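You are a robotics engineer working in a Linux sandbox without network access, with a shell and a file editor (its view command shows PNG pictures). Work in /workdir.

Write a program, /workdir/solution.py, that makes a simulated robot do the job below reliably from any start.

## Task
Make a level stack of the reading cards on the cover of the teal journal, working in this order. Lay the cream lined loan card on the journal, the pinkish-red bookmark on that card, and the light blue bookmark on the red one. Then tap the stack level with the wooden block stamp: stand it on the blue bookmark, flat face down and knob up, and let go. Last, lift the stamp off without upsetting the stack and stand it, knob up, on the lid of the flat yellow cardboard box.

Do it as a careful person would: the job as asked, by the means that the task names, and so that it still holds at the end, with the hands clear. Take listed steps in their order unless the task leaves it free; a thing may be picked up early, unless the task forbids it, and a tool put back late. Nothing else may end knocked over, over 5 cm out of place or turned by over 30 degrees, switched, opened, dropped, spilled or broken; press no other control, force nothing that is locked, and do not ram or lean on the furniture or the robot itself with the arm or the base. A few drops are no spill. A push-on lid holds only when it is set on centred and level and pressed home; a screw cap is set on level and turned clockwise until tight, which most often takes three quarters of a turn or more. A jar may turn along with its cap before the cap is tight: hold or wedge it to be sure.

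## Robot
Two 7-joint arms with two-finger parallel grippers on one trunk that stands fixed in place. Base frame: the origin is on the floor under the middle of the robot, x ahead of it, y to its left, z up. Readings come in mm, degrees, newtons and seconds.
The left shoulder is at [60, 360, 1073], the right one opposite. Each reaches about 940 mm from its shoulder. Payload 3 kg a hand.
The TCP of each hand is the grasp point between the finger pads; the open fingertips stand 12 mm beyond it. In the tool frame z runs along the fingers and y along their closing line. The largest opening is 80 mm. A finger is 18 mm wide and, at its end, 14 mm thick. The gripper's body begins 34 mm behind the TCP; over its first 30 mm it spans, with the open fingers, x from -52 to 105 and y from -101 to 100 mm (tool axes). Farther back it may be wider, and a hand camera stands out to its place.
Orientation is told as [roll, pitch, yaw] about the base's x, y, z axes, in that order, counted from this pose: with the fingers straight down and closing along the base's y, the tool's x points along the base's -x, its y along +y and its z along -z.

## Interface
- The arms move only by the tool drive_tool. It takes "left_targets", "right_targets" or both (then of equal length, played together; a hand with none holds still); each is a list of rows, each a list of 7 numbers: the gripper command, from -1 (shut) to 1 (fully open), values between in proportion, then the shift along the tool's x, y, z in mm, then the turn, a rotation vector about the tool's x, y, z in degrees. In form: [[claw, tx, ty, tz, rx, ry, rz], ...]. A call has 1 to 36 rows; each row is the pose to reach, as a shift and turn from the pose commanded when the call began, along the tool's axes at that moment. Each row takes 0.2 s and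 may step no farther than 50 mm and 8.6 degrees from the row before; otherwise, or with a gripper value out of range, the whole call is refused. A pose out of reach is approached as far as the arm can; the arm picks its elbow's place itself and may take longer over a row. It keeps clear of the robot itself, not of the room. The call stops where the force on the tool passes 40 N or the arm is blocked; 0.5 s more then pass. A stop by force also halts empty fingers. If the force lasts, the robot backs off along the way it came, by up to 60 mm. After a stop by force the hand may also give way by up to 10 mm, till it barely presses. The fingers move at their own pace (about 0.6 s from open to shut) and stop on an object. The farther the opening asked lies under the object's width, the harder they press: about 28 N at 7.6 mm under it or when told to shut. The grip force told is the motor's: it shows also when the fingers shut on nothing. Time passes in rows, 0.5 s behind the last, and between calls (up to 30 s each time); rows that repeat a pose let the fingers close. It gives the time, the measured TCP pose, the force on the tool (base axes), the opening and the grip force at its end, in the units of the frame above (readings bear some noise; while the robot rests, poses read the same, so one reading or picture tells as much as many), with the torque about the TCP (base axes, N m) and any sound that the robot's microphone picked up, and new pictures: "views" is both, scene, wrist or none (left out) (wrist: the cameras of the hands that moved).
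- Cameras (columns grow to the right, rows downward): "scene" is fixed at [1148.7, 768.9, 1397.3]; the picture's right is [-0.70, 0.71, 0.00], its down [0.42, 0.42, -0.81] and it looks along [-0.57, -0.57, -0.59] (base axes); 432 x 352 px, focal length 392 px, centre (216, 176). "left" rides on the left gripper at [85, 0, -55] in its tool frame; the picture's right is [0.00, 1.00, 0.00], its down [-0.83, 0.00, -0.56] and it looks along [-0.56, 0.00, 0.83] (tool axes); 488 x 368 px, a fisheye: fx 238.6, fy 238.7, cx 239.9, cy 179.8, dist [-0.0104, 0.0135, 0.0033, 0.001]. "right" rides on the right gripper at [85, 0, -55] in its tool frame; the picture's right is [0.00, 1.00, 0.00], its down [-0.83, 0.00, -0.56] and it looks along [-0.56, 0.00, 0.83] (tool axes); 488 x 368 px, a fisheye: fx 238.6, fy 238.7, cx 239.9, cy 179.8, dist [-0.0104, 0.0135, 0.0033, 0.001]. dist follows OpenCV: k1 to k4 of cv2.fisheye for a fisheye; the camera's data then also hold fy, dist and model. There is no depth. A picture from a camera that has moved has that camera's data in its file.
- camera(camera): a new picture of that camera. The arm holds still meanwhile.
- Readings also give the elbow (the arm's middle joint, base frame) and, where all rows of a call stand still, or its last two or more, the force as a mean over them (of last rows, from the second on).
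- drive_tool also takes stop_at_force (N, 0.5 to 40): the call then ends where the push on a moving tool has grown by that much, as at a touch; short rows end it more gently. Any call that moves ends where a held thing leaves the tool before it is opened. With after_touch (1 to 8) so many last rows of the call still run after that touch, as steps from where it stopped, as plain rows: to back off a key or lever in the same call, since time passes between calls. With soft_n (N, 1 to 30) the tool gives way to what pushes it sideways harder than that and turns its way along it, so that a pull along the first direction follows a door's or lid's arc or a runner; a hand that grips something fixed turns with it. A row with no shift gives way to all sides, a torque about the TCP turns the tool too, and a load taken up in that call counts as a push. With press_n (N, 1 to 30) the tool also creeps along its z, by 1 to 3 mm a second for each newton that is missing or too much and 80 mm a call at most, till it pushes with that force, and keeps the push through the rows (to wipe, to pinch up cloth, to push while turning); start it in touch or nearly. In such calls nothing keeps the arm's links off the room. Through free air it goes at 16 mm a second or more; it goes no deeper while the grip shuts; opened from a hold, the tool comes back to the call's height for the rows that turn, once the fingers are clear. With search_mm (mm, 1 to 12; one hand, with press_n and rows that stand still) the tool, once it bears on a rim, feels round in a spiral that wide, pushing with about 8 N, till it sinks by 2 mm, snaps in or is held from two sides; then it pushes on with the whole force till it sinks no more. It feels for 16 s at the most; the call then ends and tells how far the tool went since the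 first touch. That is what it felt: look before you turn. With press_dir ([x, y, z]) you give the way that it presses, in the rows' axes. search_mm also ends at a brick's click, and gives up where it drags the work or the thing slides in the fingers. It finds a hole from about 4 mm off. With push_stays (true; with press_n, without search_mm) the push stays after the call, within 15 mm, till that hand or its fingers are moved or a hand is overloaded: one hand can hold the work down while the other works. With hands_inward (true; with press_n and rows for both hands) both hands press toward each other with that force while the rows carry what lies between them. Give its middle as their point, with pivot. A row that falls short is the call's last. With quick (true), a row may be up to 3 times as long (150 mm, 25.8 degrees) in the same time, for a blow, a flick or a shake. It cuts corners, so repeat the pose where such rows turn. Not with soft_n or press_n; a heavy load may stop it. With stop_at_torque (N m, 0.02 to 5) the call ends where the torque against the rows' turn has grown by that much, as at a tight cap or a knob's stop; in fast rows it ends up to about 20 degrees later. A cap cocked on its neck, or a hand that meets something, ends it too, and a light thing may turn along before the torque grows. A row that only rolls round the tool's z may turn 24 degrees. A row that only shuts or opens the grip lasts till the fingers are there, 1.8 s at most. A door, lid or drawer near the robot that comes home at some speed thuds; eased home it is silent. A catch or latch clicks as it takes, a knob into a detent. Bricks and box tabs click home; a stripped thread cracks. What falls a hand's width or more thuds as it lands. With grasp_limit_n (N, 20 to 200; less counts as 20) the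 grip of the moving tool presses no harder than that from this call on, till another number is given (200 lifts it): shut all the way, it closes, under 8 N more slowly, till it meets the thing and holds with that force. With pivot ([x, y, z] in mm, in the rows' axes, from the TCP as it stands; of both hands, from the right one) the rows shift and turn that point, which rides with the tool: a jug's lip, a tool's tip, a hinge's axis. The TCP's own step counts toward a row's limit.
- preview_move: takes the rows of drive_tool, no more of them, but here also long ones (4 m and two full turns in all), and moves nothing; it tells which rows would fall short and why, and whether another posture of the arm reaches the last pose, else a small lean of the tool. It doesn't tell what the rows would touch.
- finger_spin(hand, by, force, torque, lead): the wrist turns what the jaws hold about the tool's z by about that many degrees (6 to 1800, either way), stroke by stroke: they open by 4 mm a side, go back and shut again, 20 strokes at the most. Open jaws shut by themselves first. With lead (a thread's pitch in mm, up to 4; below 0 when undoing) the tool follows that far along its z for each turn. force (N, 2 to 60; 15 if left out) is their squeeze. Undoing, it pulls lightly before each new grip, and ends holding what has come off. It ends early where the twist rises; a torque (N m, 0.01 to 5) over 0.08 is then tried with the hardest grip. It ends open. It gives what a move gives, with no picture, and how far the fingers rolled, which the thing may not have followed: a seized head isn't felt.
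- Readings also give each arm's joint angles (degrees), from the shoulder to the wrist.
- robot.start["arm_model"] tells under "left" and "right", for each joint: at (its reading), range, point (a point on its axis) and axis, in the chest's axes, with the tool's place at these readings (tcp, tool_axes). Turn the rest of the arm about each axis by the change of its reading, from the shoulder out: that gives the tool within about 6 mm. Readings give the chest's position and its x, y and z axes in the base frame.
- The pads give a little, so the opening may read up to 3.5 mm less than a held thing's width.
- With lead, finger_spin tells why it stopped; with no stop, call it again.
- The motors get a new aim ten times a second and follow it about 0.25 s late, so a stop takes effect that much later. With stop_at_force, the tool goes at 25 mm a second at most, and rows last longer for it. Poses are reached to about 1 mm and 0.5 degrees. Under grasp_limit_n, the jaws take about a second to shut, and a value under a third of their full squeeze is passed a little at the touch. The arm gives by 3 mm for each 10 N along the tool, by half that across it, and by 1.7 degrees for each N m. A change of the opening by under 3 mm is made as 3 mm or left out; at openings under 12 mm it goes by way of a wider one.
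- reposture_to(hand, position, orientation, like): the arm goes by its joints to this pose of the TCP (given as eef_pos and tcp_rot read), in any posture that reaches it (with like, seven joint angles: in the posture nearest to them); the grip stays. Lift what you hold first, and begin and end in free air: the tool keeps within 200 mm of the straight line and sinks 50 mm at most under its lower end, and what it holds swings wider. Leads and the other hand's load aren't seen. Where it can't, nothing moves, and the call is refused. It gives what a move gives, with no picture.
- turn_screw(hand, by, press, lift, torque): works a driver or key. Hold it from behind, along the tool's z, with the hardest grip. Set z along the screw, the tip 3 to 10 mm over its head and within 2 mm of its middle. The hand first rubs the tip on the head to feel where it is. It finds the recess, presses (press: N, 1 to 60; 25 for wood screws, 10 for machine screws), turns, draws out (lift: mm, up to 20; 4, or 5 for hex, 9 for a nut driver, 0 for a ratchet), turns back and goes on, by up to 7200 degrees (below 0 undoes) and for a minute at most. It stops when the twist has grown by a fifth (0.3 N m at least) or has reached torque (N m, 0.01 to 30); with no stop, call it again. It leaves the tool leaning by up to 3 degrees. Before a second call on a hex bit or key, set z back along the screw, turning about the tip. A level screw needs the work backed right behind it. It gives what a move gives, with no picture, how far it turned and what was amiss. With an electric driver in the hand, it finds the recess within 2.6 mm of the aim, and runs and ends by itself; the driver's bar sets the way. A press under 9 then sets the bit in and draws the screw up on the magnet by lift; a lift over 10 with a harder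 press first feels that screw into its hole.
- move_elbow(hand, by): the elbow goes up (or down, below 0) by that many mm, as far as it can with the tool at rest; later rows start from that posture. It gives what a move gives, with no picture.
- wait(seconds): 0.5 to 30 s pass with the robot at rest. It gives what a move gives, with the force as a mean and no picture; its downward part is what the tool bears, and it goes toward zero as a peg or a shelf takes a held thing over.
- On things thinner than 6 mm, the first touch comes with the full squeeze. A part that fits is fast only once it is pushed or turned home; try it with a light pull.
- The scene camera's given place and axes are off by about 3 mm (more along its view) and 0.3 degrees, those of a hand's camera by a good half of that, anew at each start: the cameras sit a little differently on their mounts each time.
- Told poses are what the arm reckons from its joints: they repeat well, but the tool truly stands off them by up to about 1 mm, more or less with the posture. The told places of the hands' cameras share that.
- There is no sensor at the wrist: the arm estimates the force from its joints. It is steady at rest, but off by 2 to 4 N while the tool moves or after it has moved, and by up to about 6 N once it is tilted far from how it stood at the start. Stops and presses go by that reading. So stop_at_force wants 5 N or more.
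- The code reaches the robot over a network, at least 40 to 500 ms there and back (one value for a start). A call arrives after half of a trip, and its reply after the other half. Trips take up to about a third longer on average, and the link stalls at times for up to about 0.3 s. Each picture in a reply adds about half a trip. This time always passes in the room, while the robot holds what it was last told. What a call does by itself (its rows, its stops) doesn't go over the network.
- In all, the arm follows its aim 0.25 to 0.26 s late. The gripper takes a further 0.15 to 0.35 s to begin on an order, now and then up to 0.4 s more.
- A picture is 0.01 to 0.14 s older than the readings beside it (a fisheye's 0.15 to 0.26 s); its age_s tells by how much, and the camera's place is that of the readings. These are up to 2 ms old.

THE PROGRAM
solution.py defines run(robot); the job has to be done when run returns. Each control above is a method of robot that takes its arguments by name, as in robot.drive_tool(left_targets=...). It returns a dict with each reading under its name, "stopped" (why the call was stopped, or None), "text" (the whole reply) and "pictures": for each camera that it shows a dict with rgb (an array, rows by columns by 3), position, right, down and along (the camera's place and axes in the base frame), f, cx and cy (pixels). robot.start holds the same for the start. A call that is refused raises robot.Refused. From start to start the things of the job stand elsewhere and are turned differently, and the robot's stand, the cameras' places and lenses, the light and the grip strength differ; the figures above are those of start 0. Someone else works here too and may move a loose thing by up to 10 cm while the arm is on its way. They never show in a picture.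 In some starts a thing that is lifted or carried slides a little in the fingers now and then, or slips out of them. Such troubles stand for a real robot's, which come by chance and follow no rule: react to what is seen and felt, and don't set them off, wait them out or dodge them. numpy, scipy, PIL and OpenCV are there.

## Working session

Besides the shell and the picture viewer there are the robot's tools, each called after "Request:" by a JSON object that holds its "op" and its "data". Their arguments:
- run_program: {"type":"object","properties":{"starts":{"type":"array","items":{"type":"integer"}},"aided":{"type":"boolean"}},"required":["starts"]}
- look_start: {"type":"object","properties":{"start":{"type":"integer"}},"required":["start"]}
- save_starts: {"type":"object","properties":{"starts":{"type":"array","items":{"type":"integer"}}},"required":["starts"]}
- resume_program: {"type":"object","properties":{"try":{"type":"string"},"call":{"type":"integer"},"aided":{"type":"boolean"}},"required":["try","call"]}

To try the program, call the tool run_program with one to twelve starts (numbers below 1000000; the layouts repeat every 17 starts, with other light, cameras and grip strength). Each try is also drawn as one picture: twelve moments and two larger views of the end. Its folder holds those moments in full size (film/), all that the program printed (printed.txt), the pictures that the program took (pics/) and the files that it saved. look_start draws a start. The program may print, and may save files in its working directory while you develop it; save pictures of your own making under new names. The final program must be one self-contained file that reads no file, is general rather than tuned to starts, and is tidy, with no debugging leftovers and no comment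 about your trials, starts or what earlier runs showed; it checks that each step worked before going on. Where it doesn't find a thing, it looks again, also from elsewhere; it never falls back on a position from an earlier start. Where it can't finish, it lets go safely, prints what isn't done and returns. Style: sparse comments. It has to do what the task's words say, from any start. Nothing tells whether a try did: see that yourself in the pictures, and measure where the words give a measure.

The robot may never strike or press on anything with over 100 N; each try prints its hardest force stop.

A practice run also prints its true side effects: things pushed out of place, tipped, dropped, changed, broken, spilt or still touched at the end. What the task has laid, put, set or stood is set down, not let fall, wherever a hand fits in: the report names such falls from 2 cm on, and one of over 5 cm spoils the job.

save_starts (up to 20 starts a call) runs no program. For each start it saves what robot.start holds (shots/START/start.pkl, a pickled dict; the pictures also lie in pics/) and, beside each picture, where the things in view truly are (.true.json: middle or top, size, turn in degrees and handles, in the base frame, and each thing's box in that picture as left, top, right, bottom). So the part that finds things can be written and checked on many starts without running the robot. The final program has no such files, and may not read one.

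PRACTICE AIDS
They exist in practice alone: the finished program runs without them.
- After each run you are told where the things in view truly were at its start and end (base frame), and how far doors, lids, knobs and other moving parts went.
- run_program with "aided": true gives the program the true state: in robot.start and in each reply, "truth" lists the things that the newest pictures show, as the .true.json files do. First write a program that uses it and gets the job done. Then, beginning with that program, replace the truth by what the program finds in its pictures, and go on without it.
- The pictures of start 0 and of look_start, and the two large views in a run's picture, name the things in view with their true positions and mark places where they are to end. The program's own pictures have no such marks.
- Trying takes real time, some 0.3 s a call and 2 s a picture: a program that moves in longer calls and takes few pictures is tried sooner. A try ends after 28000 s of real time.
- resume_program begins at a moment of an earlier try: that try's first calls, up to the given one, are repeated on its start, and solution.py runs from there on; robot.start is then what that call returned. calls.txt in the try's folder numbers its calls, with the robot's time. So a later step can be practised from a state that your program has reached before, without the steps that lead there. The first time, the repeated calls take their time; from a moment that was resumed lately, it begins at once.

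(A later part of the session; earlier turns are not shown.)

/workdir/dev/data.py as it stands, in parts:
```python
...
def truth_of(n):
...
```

```bash
cd /workdir && cat dev/t1.py dev/t4.py dev/t5.py dev/k1.py dev/sheet.py; python3 - <<'E'
import pickle,numpy as np
s=pickle.load(open('shots/0/start.pkl','rb'))
print(s.keys())
for k,v in s['arm_model']['left'].items(): print(k,v)
import sys; sys.path.insert(0,'dev')
from data import *
for n in range(17):
    t=truth_of(n); print(n,{k:(v[0].round().astype(int).tolist(),round(v[1])) for k,v in t.items()})
E
ls runs/005_start0 runs/004_start0; cat runs/005_start0/calls.txt | cut -c1-220 | head -60
```

```text
import sys,time; sys.path.insert(0,'dev')
from data import *
for f in('a_base','b_vision'): exec(open(f'src/{f}.py').read())
def frame(rpy): return Rotation.from_euler('xyz',rpy,degrees=True).as_matrix()@TOOL_DOWN
def views_of(rs,level=760):
    return [View(r['pictures'][c],level,(np.array(r[c+'_eef_pos']),frame(r[c+'_tcp_rot']),r[c+'_finger_gap'])) for r in rs for c in('left','right') if c in r['pictures']]
if __name__=='__main__':
  sets=[(n,r,t) for n,r,t in surveys()]+[(n,[pickle.load(open(f'shots/{n}/start.pkl','rb'))],truth_of(n)) for n in range(17)]
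  for n,rs,T in sets:
    V=views_of(rs); t=time.time()
    z=desk_level(V) if len(V)>2 else 0; t1=time.time()
    e=find_edge(V,760.); t2=time.time()
    s='%2d z%d edge %s %.1f %.1f |'%(n,z,e and int(e[0][0]),t1-t,t2-t1)+('%.1f'%e[1] if e else '')
    for k in('card','journal','red','blue','box'):
        DEBUG.clear(); th=find_flat(V,k,(400,1050,-750,750),760.)
        d=DEBUG.get(k,(0,0))
        s+=' %s '%k[0:2]+('NONE' if th is None else '%.1f/%.1f'%(norm(th.at[:2]-T[k][0]),wrap(th.yaw-T[k][1])))+'(%.2f %.2f)'%d
    print(s,'%.1f'%(time.time()-t2))
exec(open('dev/t1.py').read().split("if __name__")[0])
sets=[(n,r,t) for n,r,t in surveys()]+[(n,[pickle.load(open(f'shots/{n}/start.pkl','rb'))],truth_of(n)) for n in range(0,17,2)]
for n,rs,T in sets:
    V=views_of(rs); t=time.time(); DEBUG.clear()
    th=find_stamp(V,(500,1020,-700,700),760.)
    print(n,'NONE' if th is None else '%.1f/%.1f'%(norm(th.at[:2]-T['stamp'][0]),wrap(th.yaw-T['stamp'][1])),str(DEBUG.get('stamp')).replace('np.float64',''),'%.1f'%(time.time()-t))
for f,at,yaw in [(f,[871,451,760],42) for f in('115','116','117','119','120','121')]+[('134',[674,191,781],23)]:
    p=loadpic(f'runs/005_start0/pics/{f}_left.png'); v=View(p,760,tool_of(p)); DEBUG.clear()
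    th=find_stamp([v],(at[0]-120,at[0]+120,at[1]-120,at[1]+120),at[2])
    print(f,'NONE' if th is None else '%.1f/%.1f'%(norm(th.at[:2]-at[:2]),wrap(th.yaw-yaw)),str(DEBUG.get('stamp')).replace('np.float64',''))
exec(open('dev/t1.py').read().split("if __name__")[0])
from PIL import Image
out=[]
for n,rs,T in surveys():
    if n not in (17,18,21,23,24,25): continue
    V=views_of(rs)+[View(rs[0]['pictures']['scene'],760)]; t=time.time()
    e=find_edge(V[:-1],760.); th=[Thing(k,np.array([*v[0],760.]),v[1]) for k,v in T.items()]
    t=time.time(); C=Clutter(V,760,e,th); print(time.time()-t)
    im=cv2.applyColorMap((np.minimum(C.height,150)*1.7).astype(np.uint8),cv2.COLORMAP_TURBO)[...,::-1]
    im=cv2.resize(im,None,fx=2.2,fy=2.2,interpolation=cv2.INTER_NEAREST)
    f=lambda P:np.round((P[...,1::-1]-[-900,420])/6*2.2+1).astype(np.int32)
    for x in th: cv2.polylines(im,[f(x.world(corners((-.5,.5),(-.5,.5),(0,))[[0,1,3,2]]*x.size))],True,(255,255,255))
    for x in rs[-1]['truth']:
        if 'lever' in x['name'] or 'wheel' in x['name']: cv2.circle(im,tuple(f(np.array(x['handles'][0])).tolist()),3,(255,0,255),-1)
    out.append(im)
Image.fromarray(np.vstack([np.hstack(out[i:i+2]) for i in(0,2,4)])).save('dev/o.png')
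import sys,pickle,time; sys.path.insert(0,'dev')
from core0 import *; from kin import *
np.set_printoptions(precision=0,suppress=True,linewidth=150)
s=pickle.load(open('shots/0/start.pkl','rb')); K=Kin(s,'left')
q=K.at[None]
def track(q,p0,R0_,p1,R1,n=20):
    w=Rot.from_matrix(R0_.T@R1).as_rotvec()
    for t in np.linspace(0,1,n+1)[1:]:
        q,m,pts=K.solve((np.array(p0)*(1-t)+np.array(p1)*t)[None],(R0_@Rot.from_rotvec(w*t).as_matrix())[None],q,5)
    return q,m
seq=[([500.6,247,1049],down(0),None),([584,507,850],down(27),[-10.2,20.1,-5.2,128.5,3.9,31.5,8.5]),([584,507,773],down(27),[-11.2,30.8,-4,126.7,5.5,22.6,7.3]),([594,507,773],down(95),[3.7,33.4,-17.1,123.9,22,25.6,64.1])]
for a,b in zip(seq,seq[1:]):
    q,m=track(q,a[0],a[1],b[0],b[1]); print(q,m,b[2])
q=np.array([[-22.9,44.7,-8,147.9,147.9,103.4,88.3]]); print(K.forward(q)[0])
seq=[([501,501,761],leaned(down(-93),-3,90),None),([541,499,846],leaned(down(-93),-3,55),[-13,14.4,-5.7,143.6,147.1,35.8,105.8]),([650,214,870],leaned(down(-137),-47,58),[-2.6,24.2,12.5,124.9,119.9,33.5,118.8])]
for a,b in zip(seq,seq[1:]):
    q,m=track(q,a[0],a[1],b[0],b[1]); print(q,m,b[2])
rng=np.random.default_rng(0)
for p,h,ln in (([440,500,760],0,90),([440,350,760],0,90),([600,200,840],0,58),([640,250,840],-80,58),([620,140,840],70,58)):
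  for fl in(-90,90):
    N=400; seeds=rng.uniform(K.low,K.high,(N,7)); seeds[:,0]=rng.uniform(-90,90,N);seeds[:,1]=rng.uniform(-30,80,N);seeds[:,2]=rng.uniform(-90,90,N)
    t=time.time(); q,m,pts=K.solve(np.tile(p,(N,1)),np.tile(leaned(down(h+fl),h,ln),(N,1,1)),seeds,40)
    mar=np.minimum(q-K.low,K.high-q).min(1); ok=(m<1)&(pts[:,3,2]>1050)
    print(p,h,fl,ok.sum(),round(time.time()-t,2))
    for sg in(1,-1):
        o=np.where(ok&(q[:,4]*sg>0))[0]
        if len(o):
            i=o[np.argmax(mar[o])]; print('    ',q[i],round(mar[i]),'elbow',pts[i,3],'wrist',pts[i,4])
import sys
from PIL import Image
out,cols,sc=sys.argv[1],int(sys.argv[2]),float(sys.argv[3]); fs=sys.argv[4:]
ims=[Image.open(f).convert('RGB') for f in fs]
w=int(max(i.width for i in ims)*sc); h=int(max(i.height for i in ims)*sc)
S=Image.new('RGB',(w*cols,h*((len(ims)+cols-1)//cols)))
for k,i in enumerate(ims): S.paste(i.resize((int(i.width*sc),int(i.height*sc)),Image.LANCZOS),(w*(k%cols),h*(k//cols)))
S.save(out)
dict_keys(['stopped', 'text', 'clock', 'left_eef_pos', 'left_tcp_rot', 'left_ft_force', 'left_ft_torque', 'left_finger_gap', 'left_finger_force', 'left_joint angles', 'left_elbow', 'right_eef_pos', 'right_tcp_rot', 'right_ft_force', 'right_ft_torque', 'right_finger_gap', 'right_finger_force', 'right_joint angles', 'right_elbow', 'chest position', 'chest axes', 'pictures', 'arm_model'])
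at [5.92, -14.56, 8.16, 137.9, 2.46, 56.56, 12.43]
range [[-164.0, 164.0], [-99.0, 99.0], [-164.0, 164.0], [6.0, 174.0], [-164.0, 164.0], [-33.0, 179.0], [-209.0, 119.0]]
point [[60.0, 360.0, 0.0], [60.0, 360.0, 0.0], [-19.0, 368.2, 305.9], [58.4, 348.4, 326.4], [414.8, 266.0, 183.5], [414.8, 266.0, 183.5], [500.7, 247.0, 76.4]]
axis [[0.0, 0.0, -1.0], [0.1032, 0.9947, 0.0], [0.25, -0.0259, -0.9679], [0.2387, 0.9704, 0.0357], [-0.8146, 0.1801, 0.5513], [0.2158, 0.9764, -0.0001], [0.0003, 0.0, 1.0]]
slides [False, False, False, False, False, False, False]
tcp [500.7, 247.0, -23.6]
tool_axes [[-1.0, 0.0006, 0.0003], [0.0006, 1.0, 0.0], [-0.0003, 0.0, -1.0]]
0 {'card': ([584, 507], 117), 'journal': ([674, 190], -47), 'stamp': ([871, 451], 42), 'box': ([787, -142], 3), 'blue': ([623, -285], -65), 'red': ([663, -33], 132)}
1 {'card': ([729, 493], 121), 'journal': ([598, 62], 114), 'stamp': ([883, 120], -136), 'box': ([735, -437], 123), 'blue': ([590, -193], 128), 'red': ([596, -91], 0)}
2 {'card': ([608, 291], -142), 'journal': ([583, 38], -78), 'stamp': ([781, 82], -140), 'box': ([708, -484], 22), 'blue': ([614, -247], -125), 'red': ([730, -98], 81)}
3 {'card': ([698, 347], 164), 'journal': ([680, -44], 262), 'stamp': ([871, 282], -151), 'box': ([664, -464], 124), 'blue': ([658, -194], 117), 'red': ([560, 49], 94)}
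4 {'card': ([728, 483], -45), 'journal': ([646, 172], 267), 'stamp': ([791, 144], 175), 'box': ([661, -404], 92), 'blue': ([697, -178], 116), 'red': ([745, 149], 93)}
5 {'card': ([582, 425], -47), 'journal': ([577, 189], -85), 'stamp': ([813, 108], -79), 'box': ([731, -477], 128), 'blue': ([577, -162], 172), 'red': ([608, -41], 169)}
6 {'card': ([672, 365], -28), 'journal': ([784, 87], 182), 'stamp': ([939, 163], 145), 'box': ([753, -336], -12), 'blue': ([613, -189], 178), 'red': ([706, -89], 60)}
7 {'card': ([602, 357], -145), 'journal': ([632, 194], 82), 'stamp': ([803, 90], 45), 'box': ([714, -349], 46), 'blue': ([719, -131], -55), 'red': ([698, 17], 90)}
8 {'card': ([612, 364], -21), 'journal': ([661, 181], 4), 'stamp': ([815, 91], -103), 'box': ([723, -297], -149), 'blue': ([680, -164], -164), 'red': ([677, -33], -60)}
9 {'card': ([711, 399], 50), 'journal': ([691, -30], 244), 'stamp': ([738, 307], 178), 'box': ([626, -469], 14), 'blue': ([622, -214], -148), 'red': ([579, -28], 84)}
10 {'card': ([722, 382], 88), 'journal': ([615, 172], 239), 'stamp': ([824, 102], 13), 'box': ([665, -329], -37), 'blue': ([725, -160], -154), 'red': ([725, -33], 148)}
11 {'card': ([566, 507], 104), 'journal': ([645, 249], 196), 'stamp': ([761, 135], -124), 'box': ([708, -252], 53), 'blue': ([578, -76], 35), 'red': ([598, 36], -29)}
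12 {'card': ([707, 427], -70), 'journal': ([695, 105], -17), 'stamp': ([838, 325], -61), 'box': ([589, -341], -129), 'blue': ([751, -145], 86), 'red': ([622, -101], 81)}
13 {'card': ([530, 473], 144), 'journal': ([615, 194], -82), 'stamp': ([678, 68], -174), 'box': ([612, -250], 172), 'blue': ([750, -124], -172), 'red': ([594, -6], 93)}
14 {'card': ([762, 467], 103), 'journal': ([652, 279], 226), 'stamp': ([836, 192], 113), 'box': ([717, -75], -179), 'blue': ([627, -81], -94), 'red': ([789, 65], 107)}
15 {'card': ([657, 466], 75), 'journal': ([648, 194], 180), 'stamp': ([746, 369], 83), 'box': ([842, -377], -58), 'blue': ([649, -228], 150), 'red': ([583, 50], -64)}
16 {'card': ([708, 402], -157), 'journal': ([653, 242], 217), 'stamp': ([835, -91], 75), 'box': ([640, -300], -108), 'blue': ([580, -180], -173), 'red': ([630, -84], 155)}
runs/004_start0:
calls.txt
film
film.png
pics
printed.txt
solution.py

runs/005_start0:
calls.txt
film
film.png
pics
printed.txt
solution.py
1 3.5 s drive_tool
2 6.0 s drive_tool
3 7.4 s drive_tool
4 11.9 s drive_tool
5 13.0 s drive_tool
6 13.4 s camera
7 17.4 s drive_tool
8 19.8 s drive_tool
9 21.3 s drive_tool
10 22.4 s drive_tool
11 23.5 s drive_tool
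12 23.9 s camera
13 25.1 s drive_tool
14 27.4 s drive_tool
15 28.9 s drive_tool
16 30.0 s drive_tool
17 31.1 s drive_tool
18 31.6 s camera
19 32.8 s drive_tool
20 34.5 s drive_tool
21 36.0 s drive_tool
22 37.1 s drive_tool
23 38.2 s drive_tool
24 38.6 s camera
25 40.5 s drive_tool
26 42.6 s drive_tool
27 46.5 s drive_tool
28 47.8 s drive_tool
29 48.2 s camera
30 49.7 s drive_tool
31 54.7 s drive_tool
32 57.5 s drive_tool
33 60.7 s drive_tool
34 63.6 s drive_tool
35 64.3 s camera
36 65.9 s drive_tool
37 66.3 s camera
38 69.6 s drive_tool
39 70.3 s camera
40 71.8 s drive_tool
41 76.3 s drive_tool
42 77.0 s camera
43 79.9 s drive_tool
44 80.6 s camera
45 82.5 s drive_tool
46 82.9 s camera
47 84.8 s drive_tool
48 85.2 s camera
49 87.3 s drive_tool
50 87.6 s camera
51 89.7 s drive_tool
52 90.0 s camera
53 92.9 s drive_tool
54 93.6 s camera
55 96.5 s drive_tool
56 97.2 s camera
57 99.0 s drive_tool
58 99.4 s camera
59 102.7 s drive_tool
60 106.6 s reposture_to
```

View /workdir/start0/pics/000_scene.png

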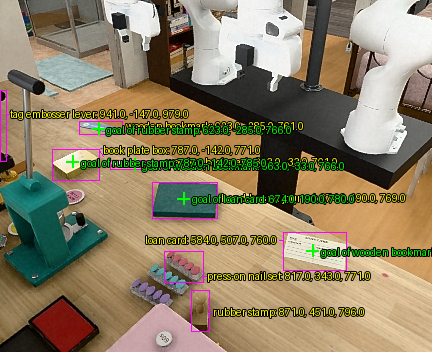

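```bash
cd /workdir && sed -n '62,400p' runs/005_start0/solution.py; cut -c1-260 runs/005_start0/printed.txt | head -90
```

```text
            if n <= 0 or r['stopped']: return r
    def say(s, tag=''):
        print(tag, s.p, np.round(rpy_of(s.R), 1), 'F', s.f, 'gap', s.gap, s.r[s.side + '_finger_force'], 'q', s.q, s.r['stopped'])

def truth(r, name):
    t = r.get('truth')
    return [x for x in t if x['name'] == name]

def show(robot, name, cam='scene'):
    r = robot.camera(camera=cam)
    t = truth(r, name)
    print('   TRUE', [(t['centre'], t['yaw'], t['tilt'], t['foot_top_z']) for t in t], [(t['centre'], t['yaw']) for t in truth(r, 'hand-bound journal')])
    return t[0] if t else None
def unit(a): return np.array([np.cos(np.radians(a)), np.sin(np.radians(a)), 0])
def wrap(a, m=180): return (a + m / 2) % m - m / 2

def run(robot):
    L = Hand(robot, 'left'); Rr = Hand(robot, 'right')
    Rr.go([400, -450, 1050])
    L.take(robot.reposture_to(hand='left', position=[600, 250, 980], orientation=[0, 0, 0], like=[6, 0, 8, 130, 2, 45, 12])); L.say('rep')
    # card slide on the journal
    L.go([678, 187, 800], down(-47), gap=0, hold=2)
    L.go([678, 187, 780], step=3, stop_at_force=5); L.say('touch')
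    L.go(L.p + [-10, 10, 0], step=3, press_n=4); L.say('slid'); L.go(L.p + [0, 0, 15]); show(robot, 'loan card', 'left')
    L.go(L.p - [0, 0, 25], step=3, stop_at_force=5)
    L.go(L.p + [6, -7, 0], step=3, press_n=4); L.say('slid'); L.go(L.p + [0, 0, 15]); show(robot, 'loan card', 'left')
    L.go(R=down(43), gap=80, hold=2)
    L.go(L.p - [0, 0, 25], step=3, stop_at_force=5)
    L.go(hold=2, press_n=12)
    L.go(R=down(28), turn=3, press_n=12); L.say('turned'); L.go(L.p + [0, 0, 15]); show(robot, 'loan card', 'left')
    L.go(L.p + [0, 0, 80])
    # red
    L.go([663, -33, 880], down(-48), gap=60, views='wrist'); L.say('above')
    L.go([663, -33, 782], hold=1, views='wrist')
    L.go([663, -33, 765], step=3, stop_at_force=5); L.say('touch')
    L.go(L.p + [0, 0, 0.7], hold=2); L.say('eased')
    L.go(gap=0, hold=3, views='wrist'); L.say('shut')
    L.go(L.p + [0, 0, 40], step=10, views='wrist'); L.say('lift'); show(robot, 'wooden bookmark', 'left')
    L.go([674, 190, 815], down(-47), views='wrist'); L.say('over')
    L.go([674, 190, 780], step=3, stop_at_force=5); L.say('touch')
    L.go(L.p + [0, 0, 0.5], gap=50, hold=4); L.say('open')
    L.go(L.p + [0, 0, 90], step=10, views='wrist'); show(robot, 'wooden bookmark', 'left')
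    # stamp
    for p, y in (([700, 440, 1000], 0), ([800, 451, 950], 0), ([810, 451, 870], 0), ([820, 451, 870], 42), ([820, 451, 870], -48)):
        L.go(p, down(y), gap=80, hold=2, views='wrist'); L.say('look')
    R = leaned(down(0), 0, 25)
    L.go([871, 451, 820] - 60 * R[:, 2], R, hold=2, views='wrist'); L.say('pre')
    L.go([871, 451, 820], step=10, hold=2, views='wrist'); L.say('at')
    L.go(gap=0, hold=3, views='wrist'); L.say('shut'); show(robot, 'rubber stamp')
    L.go(L.p + [0, 0, 50], step=10, views='wrist'); L.say('lift'); show(robot, 'rubber stamp')
    R = Rot.from_euler('z', -20, degrees=True).as_matrix() @ R
    L.go([674, 190, 870], R, step=20, views='both'); L.say('over'); show(robot, 'rubber stamp')
    L.go([674, 190, 830], step=3, stop_at_force=5); L.say('touch'); show(robot, 'rubber stamp')
    L.go(gap=70, hold=4); L.say('open'); show(robot, 'rubber stamp')
    L.go(L.p - 80 * L.R[:, 2], step=10, views='both'); show(robot, 'rubber stamp')
rep [600.5 250.7 979.6] [0.1 0.  0. ] F [-1.1 -2.6 -1.2] gap 80.0 0.1 q [1.3, 7.0, 10.3, 124.2, -1.8, 49.0, 12.7] None
touch [678.1 186.2 790.6] [  0.    0.  -47.1] F [ 0.7 -0.3 -0.9] gap 0.0 21.7 q [5.2, 40.3, 10.9, 104.9, -12.1, 35.8, -23.7] stopped in row 6 (left hand): the force on the tool changed by as much as was asked; the commanded pose now lies on the row's line, as 
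slid [668.2 195.6 790.6] [  0.   -0.1 -47.1] F [-2.9 -1.8  6. ] gap 0.0 21.8 q [4.3, 38.8, 10.9, 107.9, -12.1, 34.3, -24.2] None
   TRUE [([669.0, 196.0, 778.0], 133.0, 0, [777.0, 778.0])] [([674.0, 190.0, 769.0], -137.0)]
slid [674.3 189.7 790.4] [  0.    0.  -47.1] F [-1.   1.4  1.8] gap 0.0 22.2 q [4.9, 39.8, 10.9, 106.1, -12.1, 35.3, -23.9] None
   TRUE [([674.0, 192.0, 778.0], 133.0, 0, [777.0, 778.0])] [([674.0, 190.0, 769.0], -137.0)]
turned [675.5 188.5 790.3] [-0.1 -0.4 28.9] F [-1.3 -0.9 13.7] gap 80.0 0.0 q [18.8, 39.3, -3.3, 106.1, 3.3, 34.4, 42.4] None
   TRUE [([676.0, 191.0, 778.0], 119.0, 0, [777.0, 778.0])] [([674.0, 190.0, 769.0], -138.0)]
above [663.  -33.8 881. ] [ -0.1   0.2 -48.2] F [ 0.8  1.8 -1.9] gap 60.0 0.1 q [23.4, 43.4, 12.5, 83.6, -10.5, 54.3, -9.4] None
touch [663.3 -32.7 771.9] [ -0.1   0.1 -47.9] F [ 0.1 -0.1  1.8] gap 60.0 0.0 q [24.6, 54.3, 10.7, 81.4, -12.1, 45.5, -8.5] stopped in row 6 (left hand): the force on the tool changed by as much as was asked; the commanded pose now lies on the row's line, as f
eased [663.4 -32.7 773.2] [ -0.1   0.1 -47.9] F [ 0.4 -1.   1.3] gap 60.0 0.0 q [24.6, 54.2, 10.7, 81.4, -12.1, 45.6, -8.5] None
shut [663.4 -32.8 773.2] [ -0.1   0.1 -47.9] F [ 0.6 -0.7  1.3] gap 35.0 27.7 q [24.6, 54.2, 10.7, 81.4, -12.1, 45.6, -8.5] None
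lift [663.2 -33.  813.2] [ -0.1   0.1 -47.9] F [ 0.4 -1.5 -2.7] gap 35.0 28.1 q [24.1, 49.7, 11.3, 83.1, -11.5, 48.4, -8.7] None
   TRUE [([663.0, -33.0, 801.0], 132.0, 0, [800.0, 803.0]), ([623.0, -285.0, 761.0], -65.0, 0, [760.0, 763.0])] [([674.0, 190.0, 769.0], -138.0)]
over [674.4 189.7 813.8] [ -0.1  -0.2 -47. ] F [ 0.8 -2.5 -2.6] gap 35.0 27.6 q [5.6, 36.8, 10.2, 106.9, -9.8, 37.0, -25.4] None
touch [674.3 190.1 791.5] [ -0.1  -0.1 -47. ] F [ 2.2 -1.7  0.1] gap 35.0 27.7 q [6.1, 39.4, 9.6, 106.2, -10.4, 35.1, -25.0] stopped in row 10 (left hand): the force on the tool changed by as much as was asked; the commanded pose now lies on the row's line, as
open [674.4 190.1 791.5] [  0.   -0.1 -47. ] F [ 2.1 -1.8  0.2] gap 50.0 0.1 q [6.1, 39.4, 9.6, 106.2, -10.4, 35.1, -25.0] None
   TRUE [([674.0, 191.0, 780.0], 133.0, 0, [778.0, 781.0]), ([623.0, -285.0, 761.0], -65.0, 0, [760.0, 763.0])] [([674.0, 190.0, 769.0], -138.0)]
look [701.7 439.6 999.8] [ 0.   0.  -0.4] F [ 0.6  1.  -1.2] gap 80.0 0.0 q [-6.7, 20.7, -0.5, 101.2, 0.2, 58.1, -7.6] None
look [799.8 451.1 949.6] [ 0.  -0.1  0. ] F [ 0.4  0.1 -1.3] gap 80.0 0.1 q [-6.7, 42.7, -0.5, 73.0, 0.4, 64.1, -7.2] None
look [809.6 451.1 870.4] [-0.   0.1  0.1] F [-0.5  1.4 -1.4] gap 80.0 0.1 q [-6.6, 50.8, -0.4, 70.8, 0.4, 58.4, -7.1] None
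look [820.3 450.7 869.8] [-0.2  0.1 42.2] F [ 1.3  0.2 -0.4] gap 80.0 0.0 q [-2.1, 53.7, -7.4, 66.1, 7.1, 60.5, 32.2] None
look [819.9 451.7 870.4] [  0.1   0.3 -48. ] F [ 0.8 -0.8 -2.2] gap 80.0 0.1 q [-11.6, 53.7, 7.4, 66.1, -7.1, 60.7, -51.6] None
pre [845.4 451.  873.8] [ -0.1 -25.   -0.2] F [-1.6 -1.3 -2.9] gap 80.0 0.1 q [-7.9, 47.2, 1.5, 86.0, 5.5, 22.1, -12.0] None
at [871.4 450.1 820.4] [ -0.1 -25.   -0.3] F [ 1.1 -1.   0.4] gap 80.0 0.0 q [-7.4, 57.9, 1.3, 74.8, 5.1, 22.6, -11.5] None
shut [871.4 450.2 820.4] [ -0.1 -25.   -0.3] F [ 1.9 -1.1  0. ] gap 24.5 28.4 q [-7.4, 57.9, 1.3, 74.8, 5.1, 22.6, -11.5] None
   TRUE [([871.0, 451.0, 797.0], 42.0, 1, [760.0, 833.0])] [([674.0, 190.0, 769.0], -138.0)]
lift [871.1 450.5 869.9] [ -0.1 -24.9  -0.3] F [-0.1 -1.7 -3.7] gap 24.5 28.2 q [-7.3, 52.3, 1.1, 77.0, 5.0, 26.0, -11.1] None
   TRUE [([871.0, 451.0, 846.0], 42.0, 1, [810.0, 883.0])] [([674.0, 190.0, 769.0], -138.0)]
over [675.4 189.4 869.9] [ -0.2 -25.1 -19.8] F [ 0.6 -1.5 -1.8] gap 24.3 28.2 q [10.2, 26.8, 5.3, 124.8, 1.5, 3.5, -6.9] None
   TRUE [([675.0, 190.0, 846.0], 23.0, 1, [810.0, 883.0])] [([674.0, 190.0, 769.0], -138.0)]
touch [674.7 189.8 841.8] [ -0.1 -25.2 -19.8] F [-0.8 -0.6  0.4] gap 24.3 27.4 q [10.6, 30.6, 4.8, 124.2, 1.3, 0.3, -6.8] stopped in row 12 (left hand): the force on the tool changed by as much as was asked; the commanded pose now lies on the row's line, as fa
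   TRUE [([674.0, 190.0, 818.0], 23.0, 1, [781.0, 855.0])] [([674.0, 190.0, 769.0], -138.0)]
open [674.7 189.8 841.8] [ -0.1 -25.1 -19.8] F [-1.3 -0.5  0.1] gap 69.7 0.1 q [10.6, 30.6, 4.8, 124.2, 1.3, 0.3, -6.8] None
   TRUE [([674.0, 191.0, 818.0], 23.0, 0, [781.0, 854.0])] [([674.0, 190.0, 769.0], -138.0)]
   TRUE [([674.0, 191.0, 818.0], 23.0, 0, [781.0, 854.0])] [([674.0, 190.0, 769.0], -138.0)]
```

View /workdir/runs/005_start0/film.png

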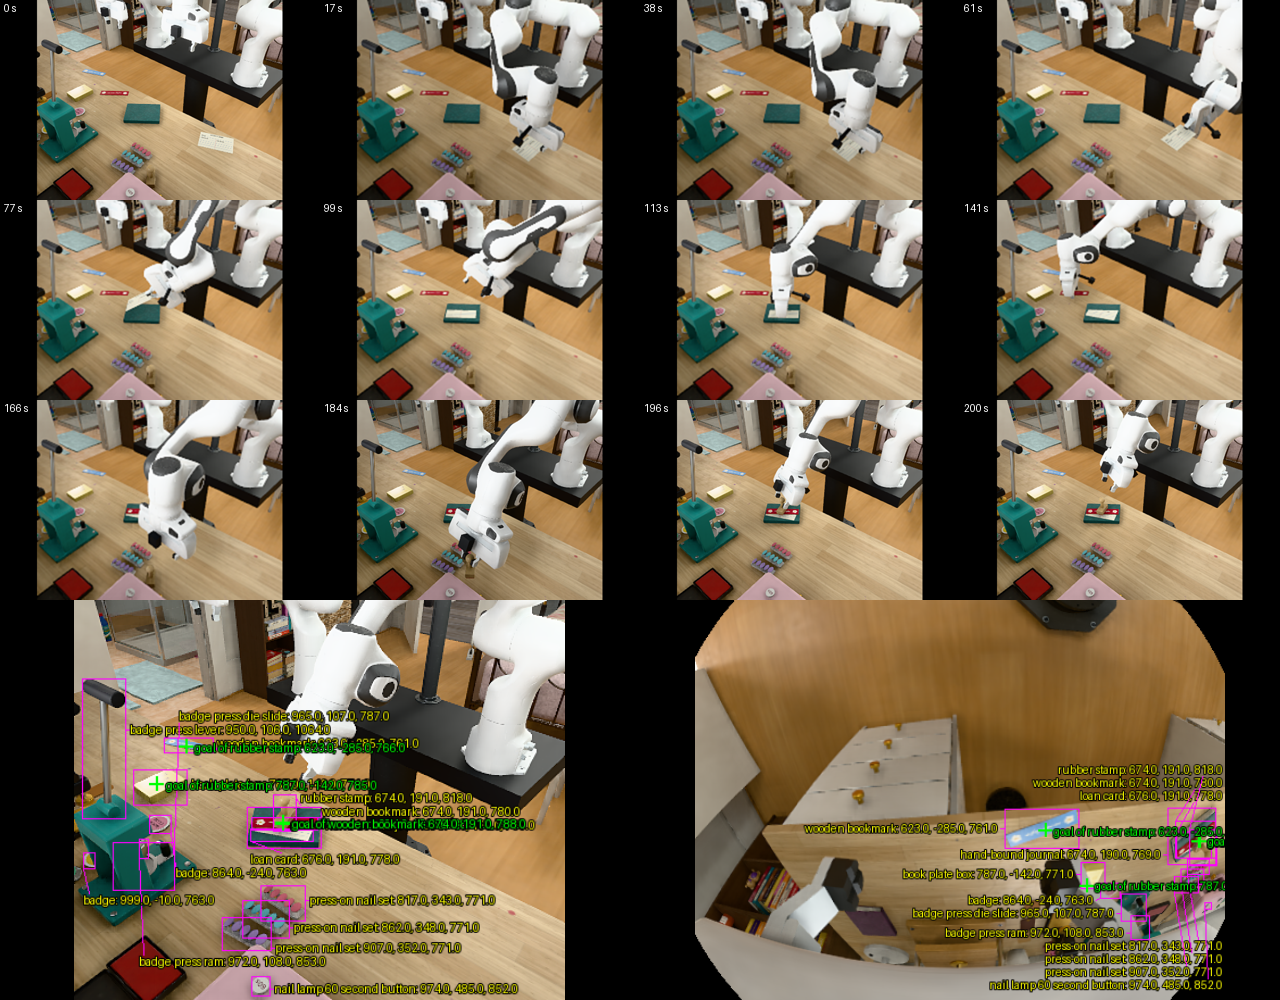

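```bash
cd /workdir && sed -n '77,400p' runs/004_start0/solution.py; cut -c1-190 runs/004_start0/printed.txt | tail -52; python3 - <<'E'
import json,glob
names={}
for n in range(17):
  for c in ('scene','left','right'):
    for t in json.load(open(f'shots/{n}/pics/000_{c}.true.json'))['things']:
        names.setdefault(t['name'],t)
for k,t in names.items(): print(k,t.get('size'),t.get('foot_top_z'))
E
```

```text
def run(robot):
    L = Hand(robot, 'left')
    c = truth(robot.start, 'loan card')[0]
    H = 5.5; E = np.array([515, 507, 760.]); n = unit(H)
    for i in range(4):
        d = wrap(H - c['yaw'])
        if abs(d) < 3: break
        p = np.array(c['centre']); y = wrap(c['yaw'] - 90 + d / 2 + 20) - d / 2 - 20
        L.go([p[0], p[1], 790], down(y), gap=80, hold=1)
        L.go([p[0], p[1], 765], step=3, stop_at_force=5); L.say('touch')
        L.go(hold=2, press_n=12)
        q = p if i else p + 30 * n
        L.go([q[0], q[1], L.p[2]], down(y + d), turn=4, step=5, press_n=12); L.say('turn')
        L.go(L.p + [0, 0, 20]); c = show(robot, 'loan card')
    p = np.array(c['centre'])
    L.go([p[0], p[1], 785], gap=0, hold=3)
    L.go([p[0], p[1], 765], step=3, stop_at_force=5); L.say('touch')
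    d = (p - E) @ n - (63.5 - 36)
    L.go(L.p - d * n, step=5, press_n=5); L.say('slid')
    L.go(L.p + [0, 0, 60]); c = show(robot, 'loan card', 'left')
    p = np.array(c['centre']); h = H + wrap(c['yaw'] - H); u = unit(h)
    tcp = p - u * (63.5 - 12); tcp[2] = 760.5
    R = leaned(down(h - 90), h, 90)
    L.go(tcp - 70 * u + [0, 0, 130], down(h - 90), gap=30); L.say('pre')
    L.go(tcp - 70 * u + [0, 0, 100], R); L.say('pre')
    L.go(tcp - 60 * u, hold=2, views='both'); L.say('pre')
    L.go(tcp, step=8, hold=2, views='both'); L.say('in')
    L.go(gap=0, hold=5, views='both'); L.say('shut'); show(robot, 'loan card')
    L.go(L.p + [0, 0, 15], step=5); L.say('lift'); show(robot, 'loan card')
    L.go(L.p + [0, 0, 70] + 40 * u, leaned(down(h - 90), h, 55), step=8, turn=4, views='both'); L.say('lift'); show(robot, 'loan card')
    j = truth(robot.start, 'hand-bound journal')[0]
    h = wrap(j['yaw'] + 90); u = unit(h); J = np.array(j['centre']); J[2] = 777.5
    a = 32
    R = leaned(down(h - 90), h, 90 - a)
    far = J + 63.5 * u
    tcp = far - 115 * R[:, 2]
    L.go(L.p + [0, 0, 40])
    L.go(tcp + [0, 0, 30], R, step=20, turn=5, hold=2, views='both'); L.say('over'); show(robot, 'loan card')
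    L.go(tcp + [0, 0, 1], step=5, hold=2, views='both'); L.say('down'); show(robot, 'loan card')
    for g in (14, 30, 55, 80):
        L.go(gap=g, hold=2); L.say('open'); show(robot, 'loan card')
    tip = L.p + L.R @ [0, -54, 12]
    R = leaned(down(h - 90), h, 45)
    tip2 = J - 63.5 * u + 2 * u + [0, 0, 2]
    print(tip, tip2)
    L.go(tip2 - R @ [0, -54, 12], R, step=3, turn=2, hold=2, views='both'); L.say('steep'); show(robot, 'loan card')
    L.go(L.p - 25 * u, step=3, views='both'); L.say('back'); show(robot, 'loan card')
    L.go(L.p + [0, 0, 80]); show(robot, 'loan card')
touch [584.6 506.5 773.1] [ 0.  0. 27.] F [ 0.3 -1.5  2.1] gap 80.0 0.1 q [-11.3, 30.8, -3.8, 126.5, 5.0, 22.8, 7.9] stopped in row 8 (left hand): the force on the tool changed by as much as
turn [615.  511.1 773. ] [-0.1  0.  94.9] F [-1.7  1.4 13.6] gap 80.0 0.0 q [3.2, 35.8, -17.0, 119.3, 21.5, 27.7, 64.9] None
   TRUE [([614.0, 504.0, 760.0], 177.0, 0, [760.0, 761.0])] [([674.0, 190.0, 769.0], -137.0)]
touch [613.4 505.6 772.5] [  0.    0.  178.3] F [ 0.  -0.8 -0.2] gap 80.0 0.0 q [52.3, 79.2, -72.5, 114.1, 86.9, 69.8, 118.7] stopped in row 8 (left hand): the force on the tool changed by a
turn [613.5 505.9 772.5] [  0.    0.  178.3] F [-5.  -1.  11.7] gap 79.8 0.0 q [52.1, 79.1, -72.4, 114.0, 86.8, 69.6, 118.7] None
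   TRUE [([614.0, 504.0, 760.0], 177.0, 0, [760.0, 761.0])] [([674.0, 190.0, 769.0], -137.0)]
touch [613.9 504.9 772.5] [  0.    0.  178.3] F [-0.4 -1.6 -0.3] gap 80.0 0.0 q [53.8, 84.2, -75.4, 114.1, 90.6, 74.3, 118.7] stopped in row 7 (left hand): the force on the tool changed by a
turn [614.  505.2 772.4] [  0.    0.  178.3] F [-6.2 -2.4 10.9] gap 79.6 0.1 q [53.6, 84.0, -75.2, 114.0, 90.4, 74.0, 118.7] None
   TRUE [([614.0, 504.0, 760.0], 177.0, 0, [760.0, 761.0])] [([674.0, 190.0, 769.0], -137.0)]
touch [614.5 504.2 772.5] [  0.    0.  178.3] F [ 1.3  0.9 -0.9] gap 80.0 0.1 q [53.5, 83.0, -74.7, 114.0, 89.8, 73.3, 118.8] stopped in row 4 (left hand): the force on the tool changed by a
turn [614.7 504.1 772.4] [  0.    0.  178.4] F [-1.  -1.2 11.9] gap 79.6 0.1 q [53.4, 82.9, -74.6, 113.9, 89.6, 73.1, 118.9] None
   TRUE [([614.0, 504.0, 760.0], 177.0, 0, [760.0, 761.0])] [([674.0, 190.0, 769.0], -137.0)]
touch [614.8 503.6 773.6] [0.000e+00 1.000e-01 1.783e+02] F [-0.7  0.8  0.8] gap 0.0 21.8 q [52.7, 79.8, -73.0, 114.1, 87.3, 70.4, 118.9] stopped in row 6 (left hand): the force on the tool 
slid [544.  496.8 773.2] [0.000e+00 1.000e-01 1.783e+02] F [4.2 1.4 4.6] gap 0.0 21.7 q [60.0, 75.5, -72.2, 127.9, 89.2, 67.1, 112.9] None
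   TRUE [([552.0, 499.0, 760.0], 177.0, 0, [760.0, 761.0])] [([674.0, 190.0, 769.0], -137.0)]
pre [535.8 498.4 835.1] [   0.     0.2 -176. ] F [-0.1 -1.  -0.1] gap 30.0 0.0 q [65.5, 83.1, -83.7, 131.3, 89.0, 80.6, 118.7] None
pre [431.1 504.3 859.7] [ 90.   -0.  -92.6] F [ 0.5 -0.9 -2.2] gap 30.0 0.0 q [5.5, 28.1, -38.9, 167.5, 147.3, 107.7, 99.2] None
pre [440.3 505.2 760.7] [ 90.   -0.  -92.6] F [ 0.4 -1.9 -0.9] gap 30.0 0.1 q [-16.5, 47.9, -17.9, 154.3, 146.2, 114.5, 89.9] None
in [500.9 500.7 761.5] [ 90.   -0.  -92.6] F [-1.2 -1.  -0.4] gap 30.0 0.1 q [-22.9, 44.7, -8.0, 147.9, 147.9, 103.4, 88.3] None
shut [500.8 500.7 761.4] [ 90.   -0.  -92.6] F [-1.  -1.1 -0.4] gap 0.9 28.2 q [-22.9, 44.7, -8.0, 147.9, 147.9, 103.4, 88.3] None
   TRUE [([552.0, 499.0, 762.0], 177.0, 0, [761.0, 762.0])] [([674.0, 190.0, 769.0], -137.0)]
lift [500.9 501.  775.8] [ 90.   -0.  -92.6] F [ 1.  -0.4 -3.9] gap 0.9 28.1 q [-23.0, 41.6, -8.1, 149.6, 147.7, 102.1, 88.8] None
   TRUE [([552.0, 499.0, 776.0], 177.0, 0, [776.0, 777.0])] [([674.0, 190.0, 769.0], -137.0)]
lift [540.9 499.1 845.7] [ 54.9   0.1 -93.2] F [-0.6 -0.8 -1.6] gap 0.9 28.0 q [-13.0, 14.4, -5.7, 143.6, 147.1, 35.8, 105.8] None
   TRUE [([583.0, 497.0, 817.0], 176.0, 35, [780.0, 854.0])] [([674.0, 190.0, 769.0], -137.0)]
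over [650.4 214.2 870.1] [  58.4   -0.3 -136.9] F [ 0.9 -0.2  0.2] gap 0.9 28.1 q [-2.6, 24.2, 12.5, 124.9, 119.9, 33.5, 118.8] None
   TRUE [([681.0, 183.0, 844.0], 133.0, 32, [810.0, 878.0])] [([674.0, 190.0, 769.0], -137.0)]
down [651.  215.2 839.7] [  58.4   -0.3 -136.9] F [ 1.4 -1.1  0. ] gap 0.9 27.8 q [-2.5, 28.5, 11.8, 123.3, 122.1, 34.9, 114.8] None
   TRUE [([681.0, 184.0, 813.0], 133.0, 32, [779.0, 847.0])] [([674.0, 190.0, 769.0], -137.0)]
open [651.  215.2 839.8] [  58.4   -0.3 -136.9] F [ 1.5 -1.3 -0.1] gap 14.1 0.0 q [-2.5, 28.5, 11.8, 123.3, 122.1, 34.9, 114.8] None
   TRUE [([680.0, 185.0, 809.0], 133.0, 29, [777.0, 841.0])] [([674.0, 190.0, 769.0], -137.0)]
open [651.  215.2 839.8] [  58.4   -0.3 -136.9] F [ 1.3 -1.3  0.1] gap 30.0 0.1 q [-2.5, 28.5, 11.8, 123.3, 122.1, 34.9, 114.8] None
   TRUE [([679.0, 186.0, 805.0], 133.0, 26, [777.0, 833.0])] [([674.0, 190.0, 769.0], -137.0)]
open [651.  215.2 839.8] [  58.4   -0.3 -136.9] F [ 1.3 -1.1  0.1] gap 54.9 0.1 q [-2.5, 28.5, 11.8, 123.3, 122.1, 34.9, 114.8] None
   TRUE [([677.0, 188.0, 800.0], 133.0, 20, [777.0, 822.0])] [([674.0, 190.0, 769.0], -137.0)]
open [651.  215.2 839.8] [  58.4   -0.3 -136.9] F [ 1.6 -1.2  0.1] gap 80.0 0.0 q [-2.5, 28.5, 11.8, 123.3, 122.1, 34.9, 114.8] None
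   TRUE [([675.0, 190.0, 794.0], 133.0, 14, [777.0, 810.0])] [([674.0, 190.0, 769.0], -137.0)]
[638.45028145 228.2102889  787.51963134] [632.05710086 234.97825265 779.5       ]
steep [652.4 213.2 825.6] [ 4.460e+01  1.000e-01 -1.372e+02] F [ 1.  -1.2 -1.4] gap 80.0 0.0 q [-23.9, 38.5, 40.7, 116.4, 107.4, 5.9, 119.5] None
   TRUE [([677.0, 187.0, 787.0], 133.0, 9, [777.0, 797.0])] [([674.0, 190.0, 769.0], -137.0)]
back [634.8 231.3 825.4] [  44.7    0.2 -137.2] F [ 1.  -2.4 -0.9] gap 80.0 0.1 q [-37.3, 44.1, 52.9, 117.2, 114.4, -0.8, 104.4] None
   TRUE [([678.0, 187.0, 778.0], 133.0, 0, [777.0, 778.0])] [([674.0, 190.0, 769.0], -137.0)]
   TRUE [([678.0, 187.0, 778.0], 133.0, 0, [777.0, 778.0])] [([674.0, 190.0, 769.0], -137.0)]
loan card [127.0, 76.0, 1.0] [760.0, 761.0]
hand-bound journal [112.0, 150.0, 18.0] [760.0, 777.0]
wooden bookmark [140.0, 36.0, 3.0] [760.0, 763.0]
rubber stamp [56.0, 28.0, 73.0] [760.0, 833.0]
book plate box [100.0, 75.0, 22.0] [760.0, 782.0]
tag embosser lever None None
press-on nail set [90.0, 24.0, 23.0] [760.0, 783.0]
tag embosser ram None None
leather tag [44.0, 80.0, 4.0] [760.0, 764.0]
badge [58.0, 58.0, 7.0] [760.0, 767.0]
badge press lever None None
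badge press ram None None
book press hand wheel None None
nail lamp 60 second button None None
nail lamp 30 second button None None
```

```bash
cd /workdir && ls runs/004_start0/pics | grep scene | grep png | tr '\n' ' '; ls runs/005_start0/pics | grep scene | grep png | tr '\n' ' '; python3 - <<'E'
from PIL import Image
import glob
fs=sorted(glob.glob('runs/005_start0/film/*'))
print(fs, Image.open(fs[0]).size)
E
```

```text
000_scene.png 008_scene.png 015_scene.png 022_scene.png 029_scene.png 039_scene.png 040_scene.png 041_scene.png 042_scene.png 044_scene.png 045_scene.png 046_scene.png 048_scene.png 049_scene.png 050_scene.png 051_scene.png 053_scene.png 055_scene.png 057_scene.png 059_scene.png 060_scene.png 061_scene.png 062_scene.png 063_scene.png 065_scene.png 076_scene.png 125_scene.png 127_scene.png 128_scene.png 129_scene.png 131_scene.png 133_scene.png 134_scene.png 135_scene.png ['runs/005_start0/film/00_0s.png', 'runs/005_start0/film/01_17s.png', 'runs/005_start0/film/02_38s.png', 'runs/005_start0/film/03_61s.png', 'runs/005_start0/film/04_77s.png', 'runs/005_start0/film/05_99s.png', 'runs/005_start0/film/06_113s.png', 'runs/005_start0/film/07_141s.png', 'runs/005_start0/film/08_166s.png', 'runs/005_start0/film/09_184s.png', 'runs/005_start0/film/10_196s.png', 'runs/005_start0/film/11_200s.png'] (640, 400)
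```

```bash
cd /workdir && python3 - <<'E'
from PIL import Image
fs=['runs/005_start0/film/%s.png'%f for f in('03_61s','04_77s','06_113s','07_141s','09_184s','10_196s')]
boxes=[(400,100,640,340),(240,80,480,320),(190,50,430,290),(90,0,330,240),(240,120,480,360),(180,40,420,280)]
S=Image.new('RGB',(1200,800))
for k,(f,b) in enumerate(zip(fs,boxes)): S.paste(Image.open(f).crop(b).resize((400,400),Image.LANCZOS),(400*(k%3),400*(k//3)))
S.save('dev/o.png')
E
```

```text
(no output)
```

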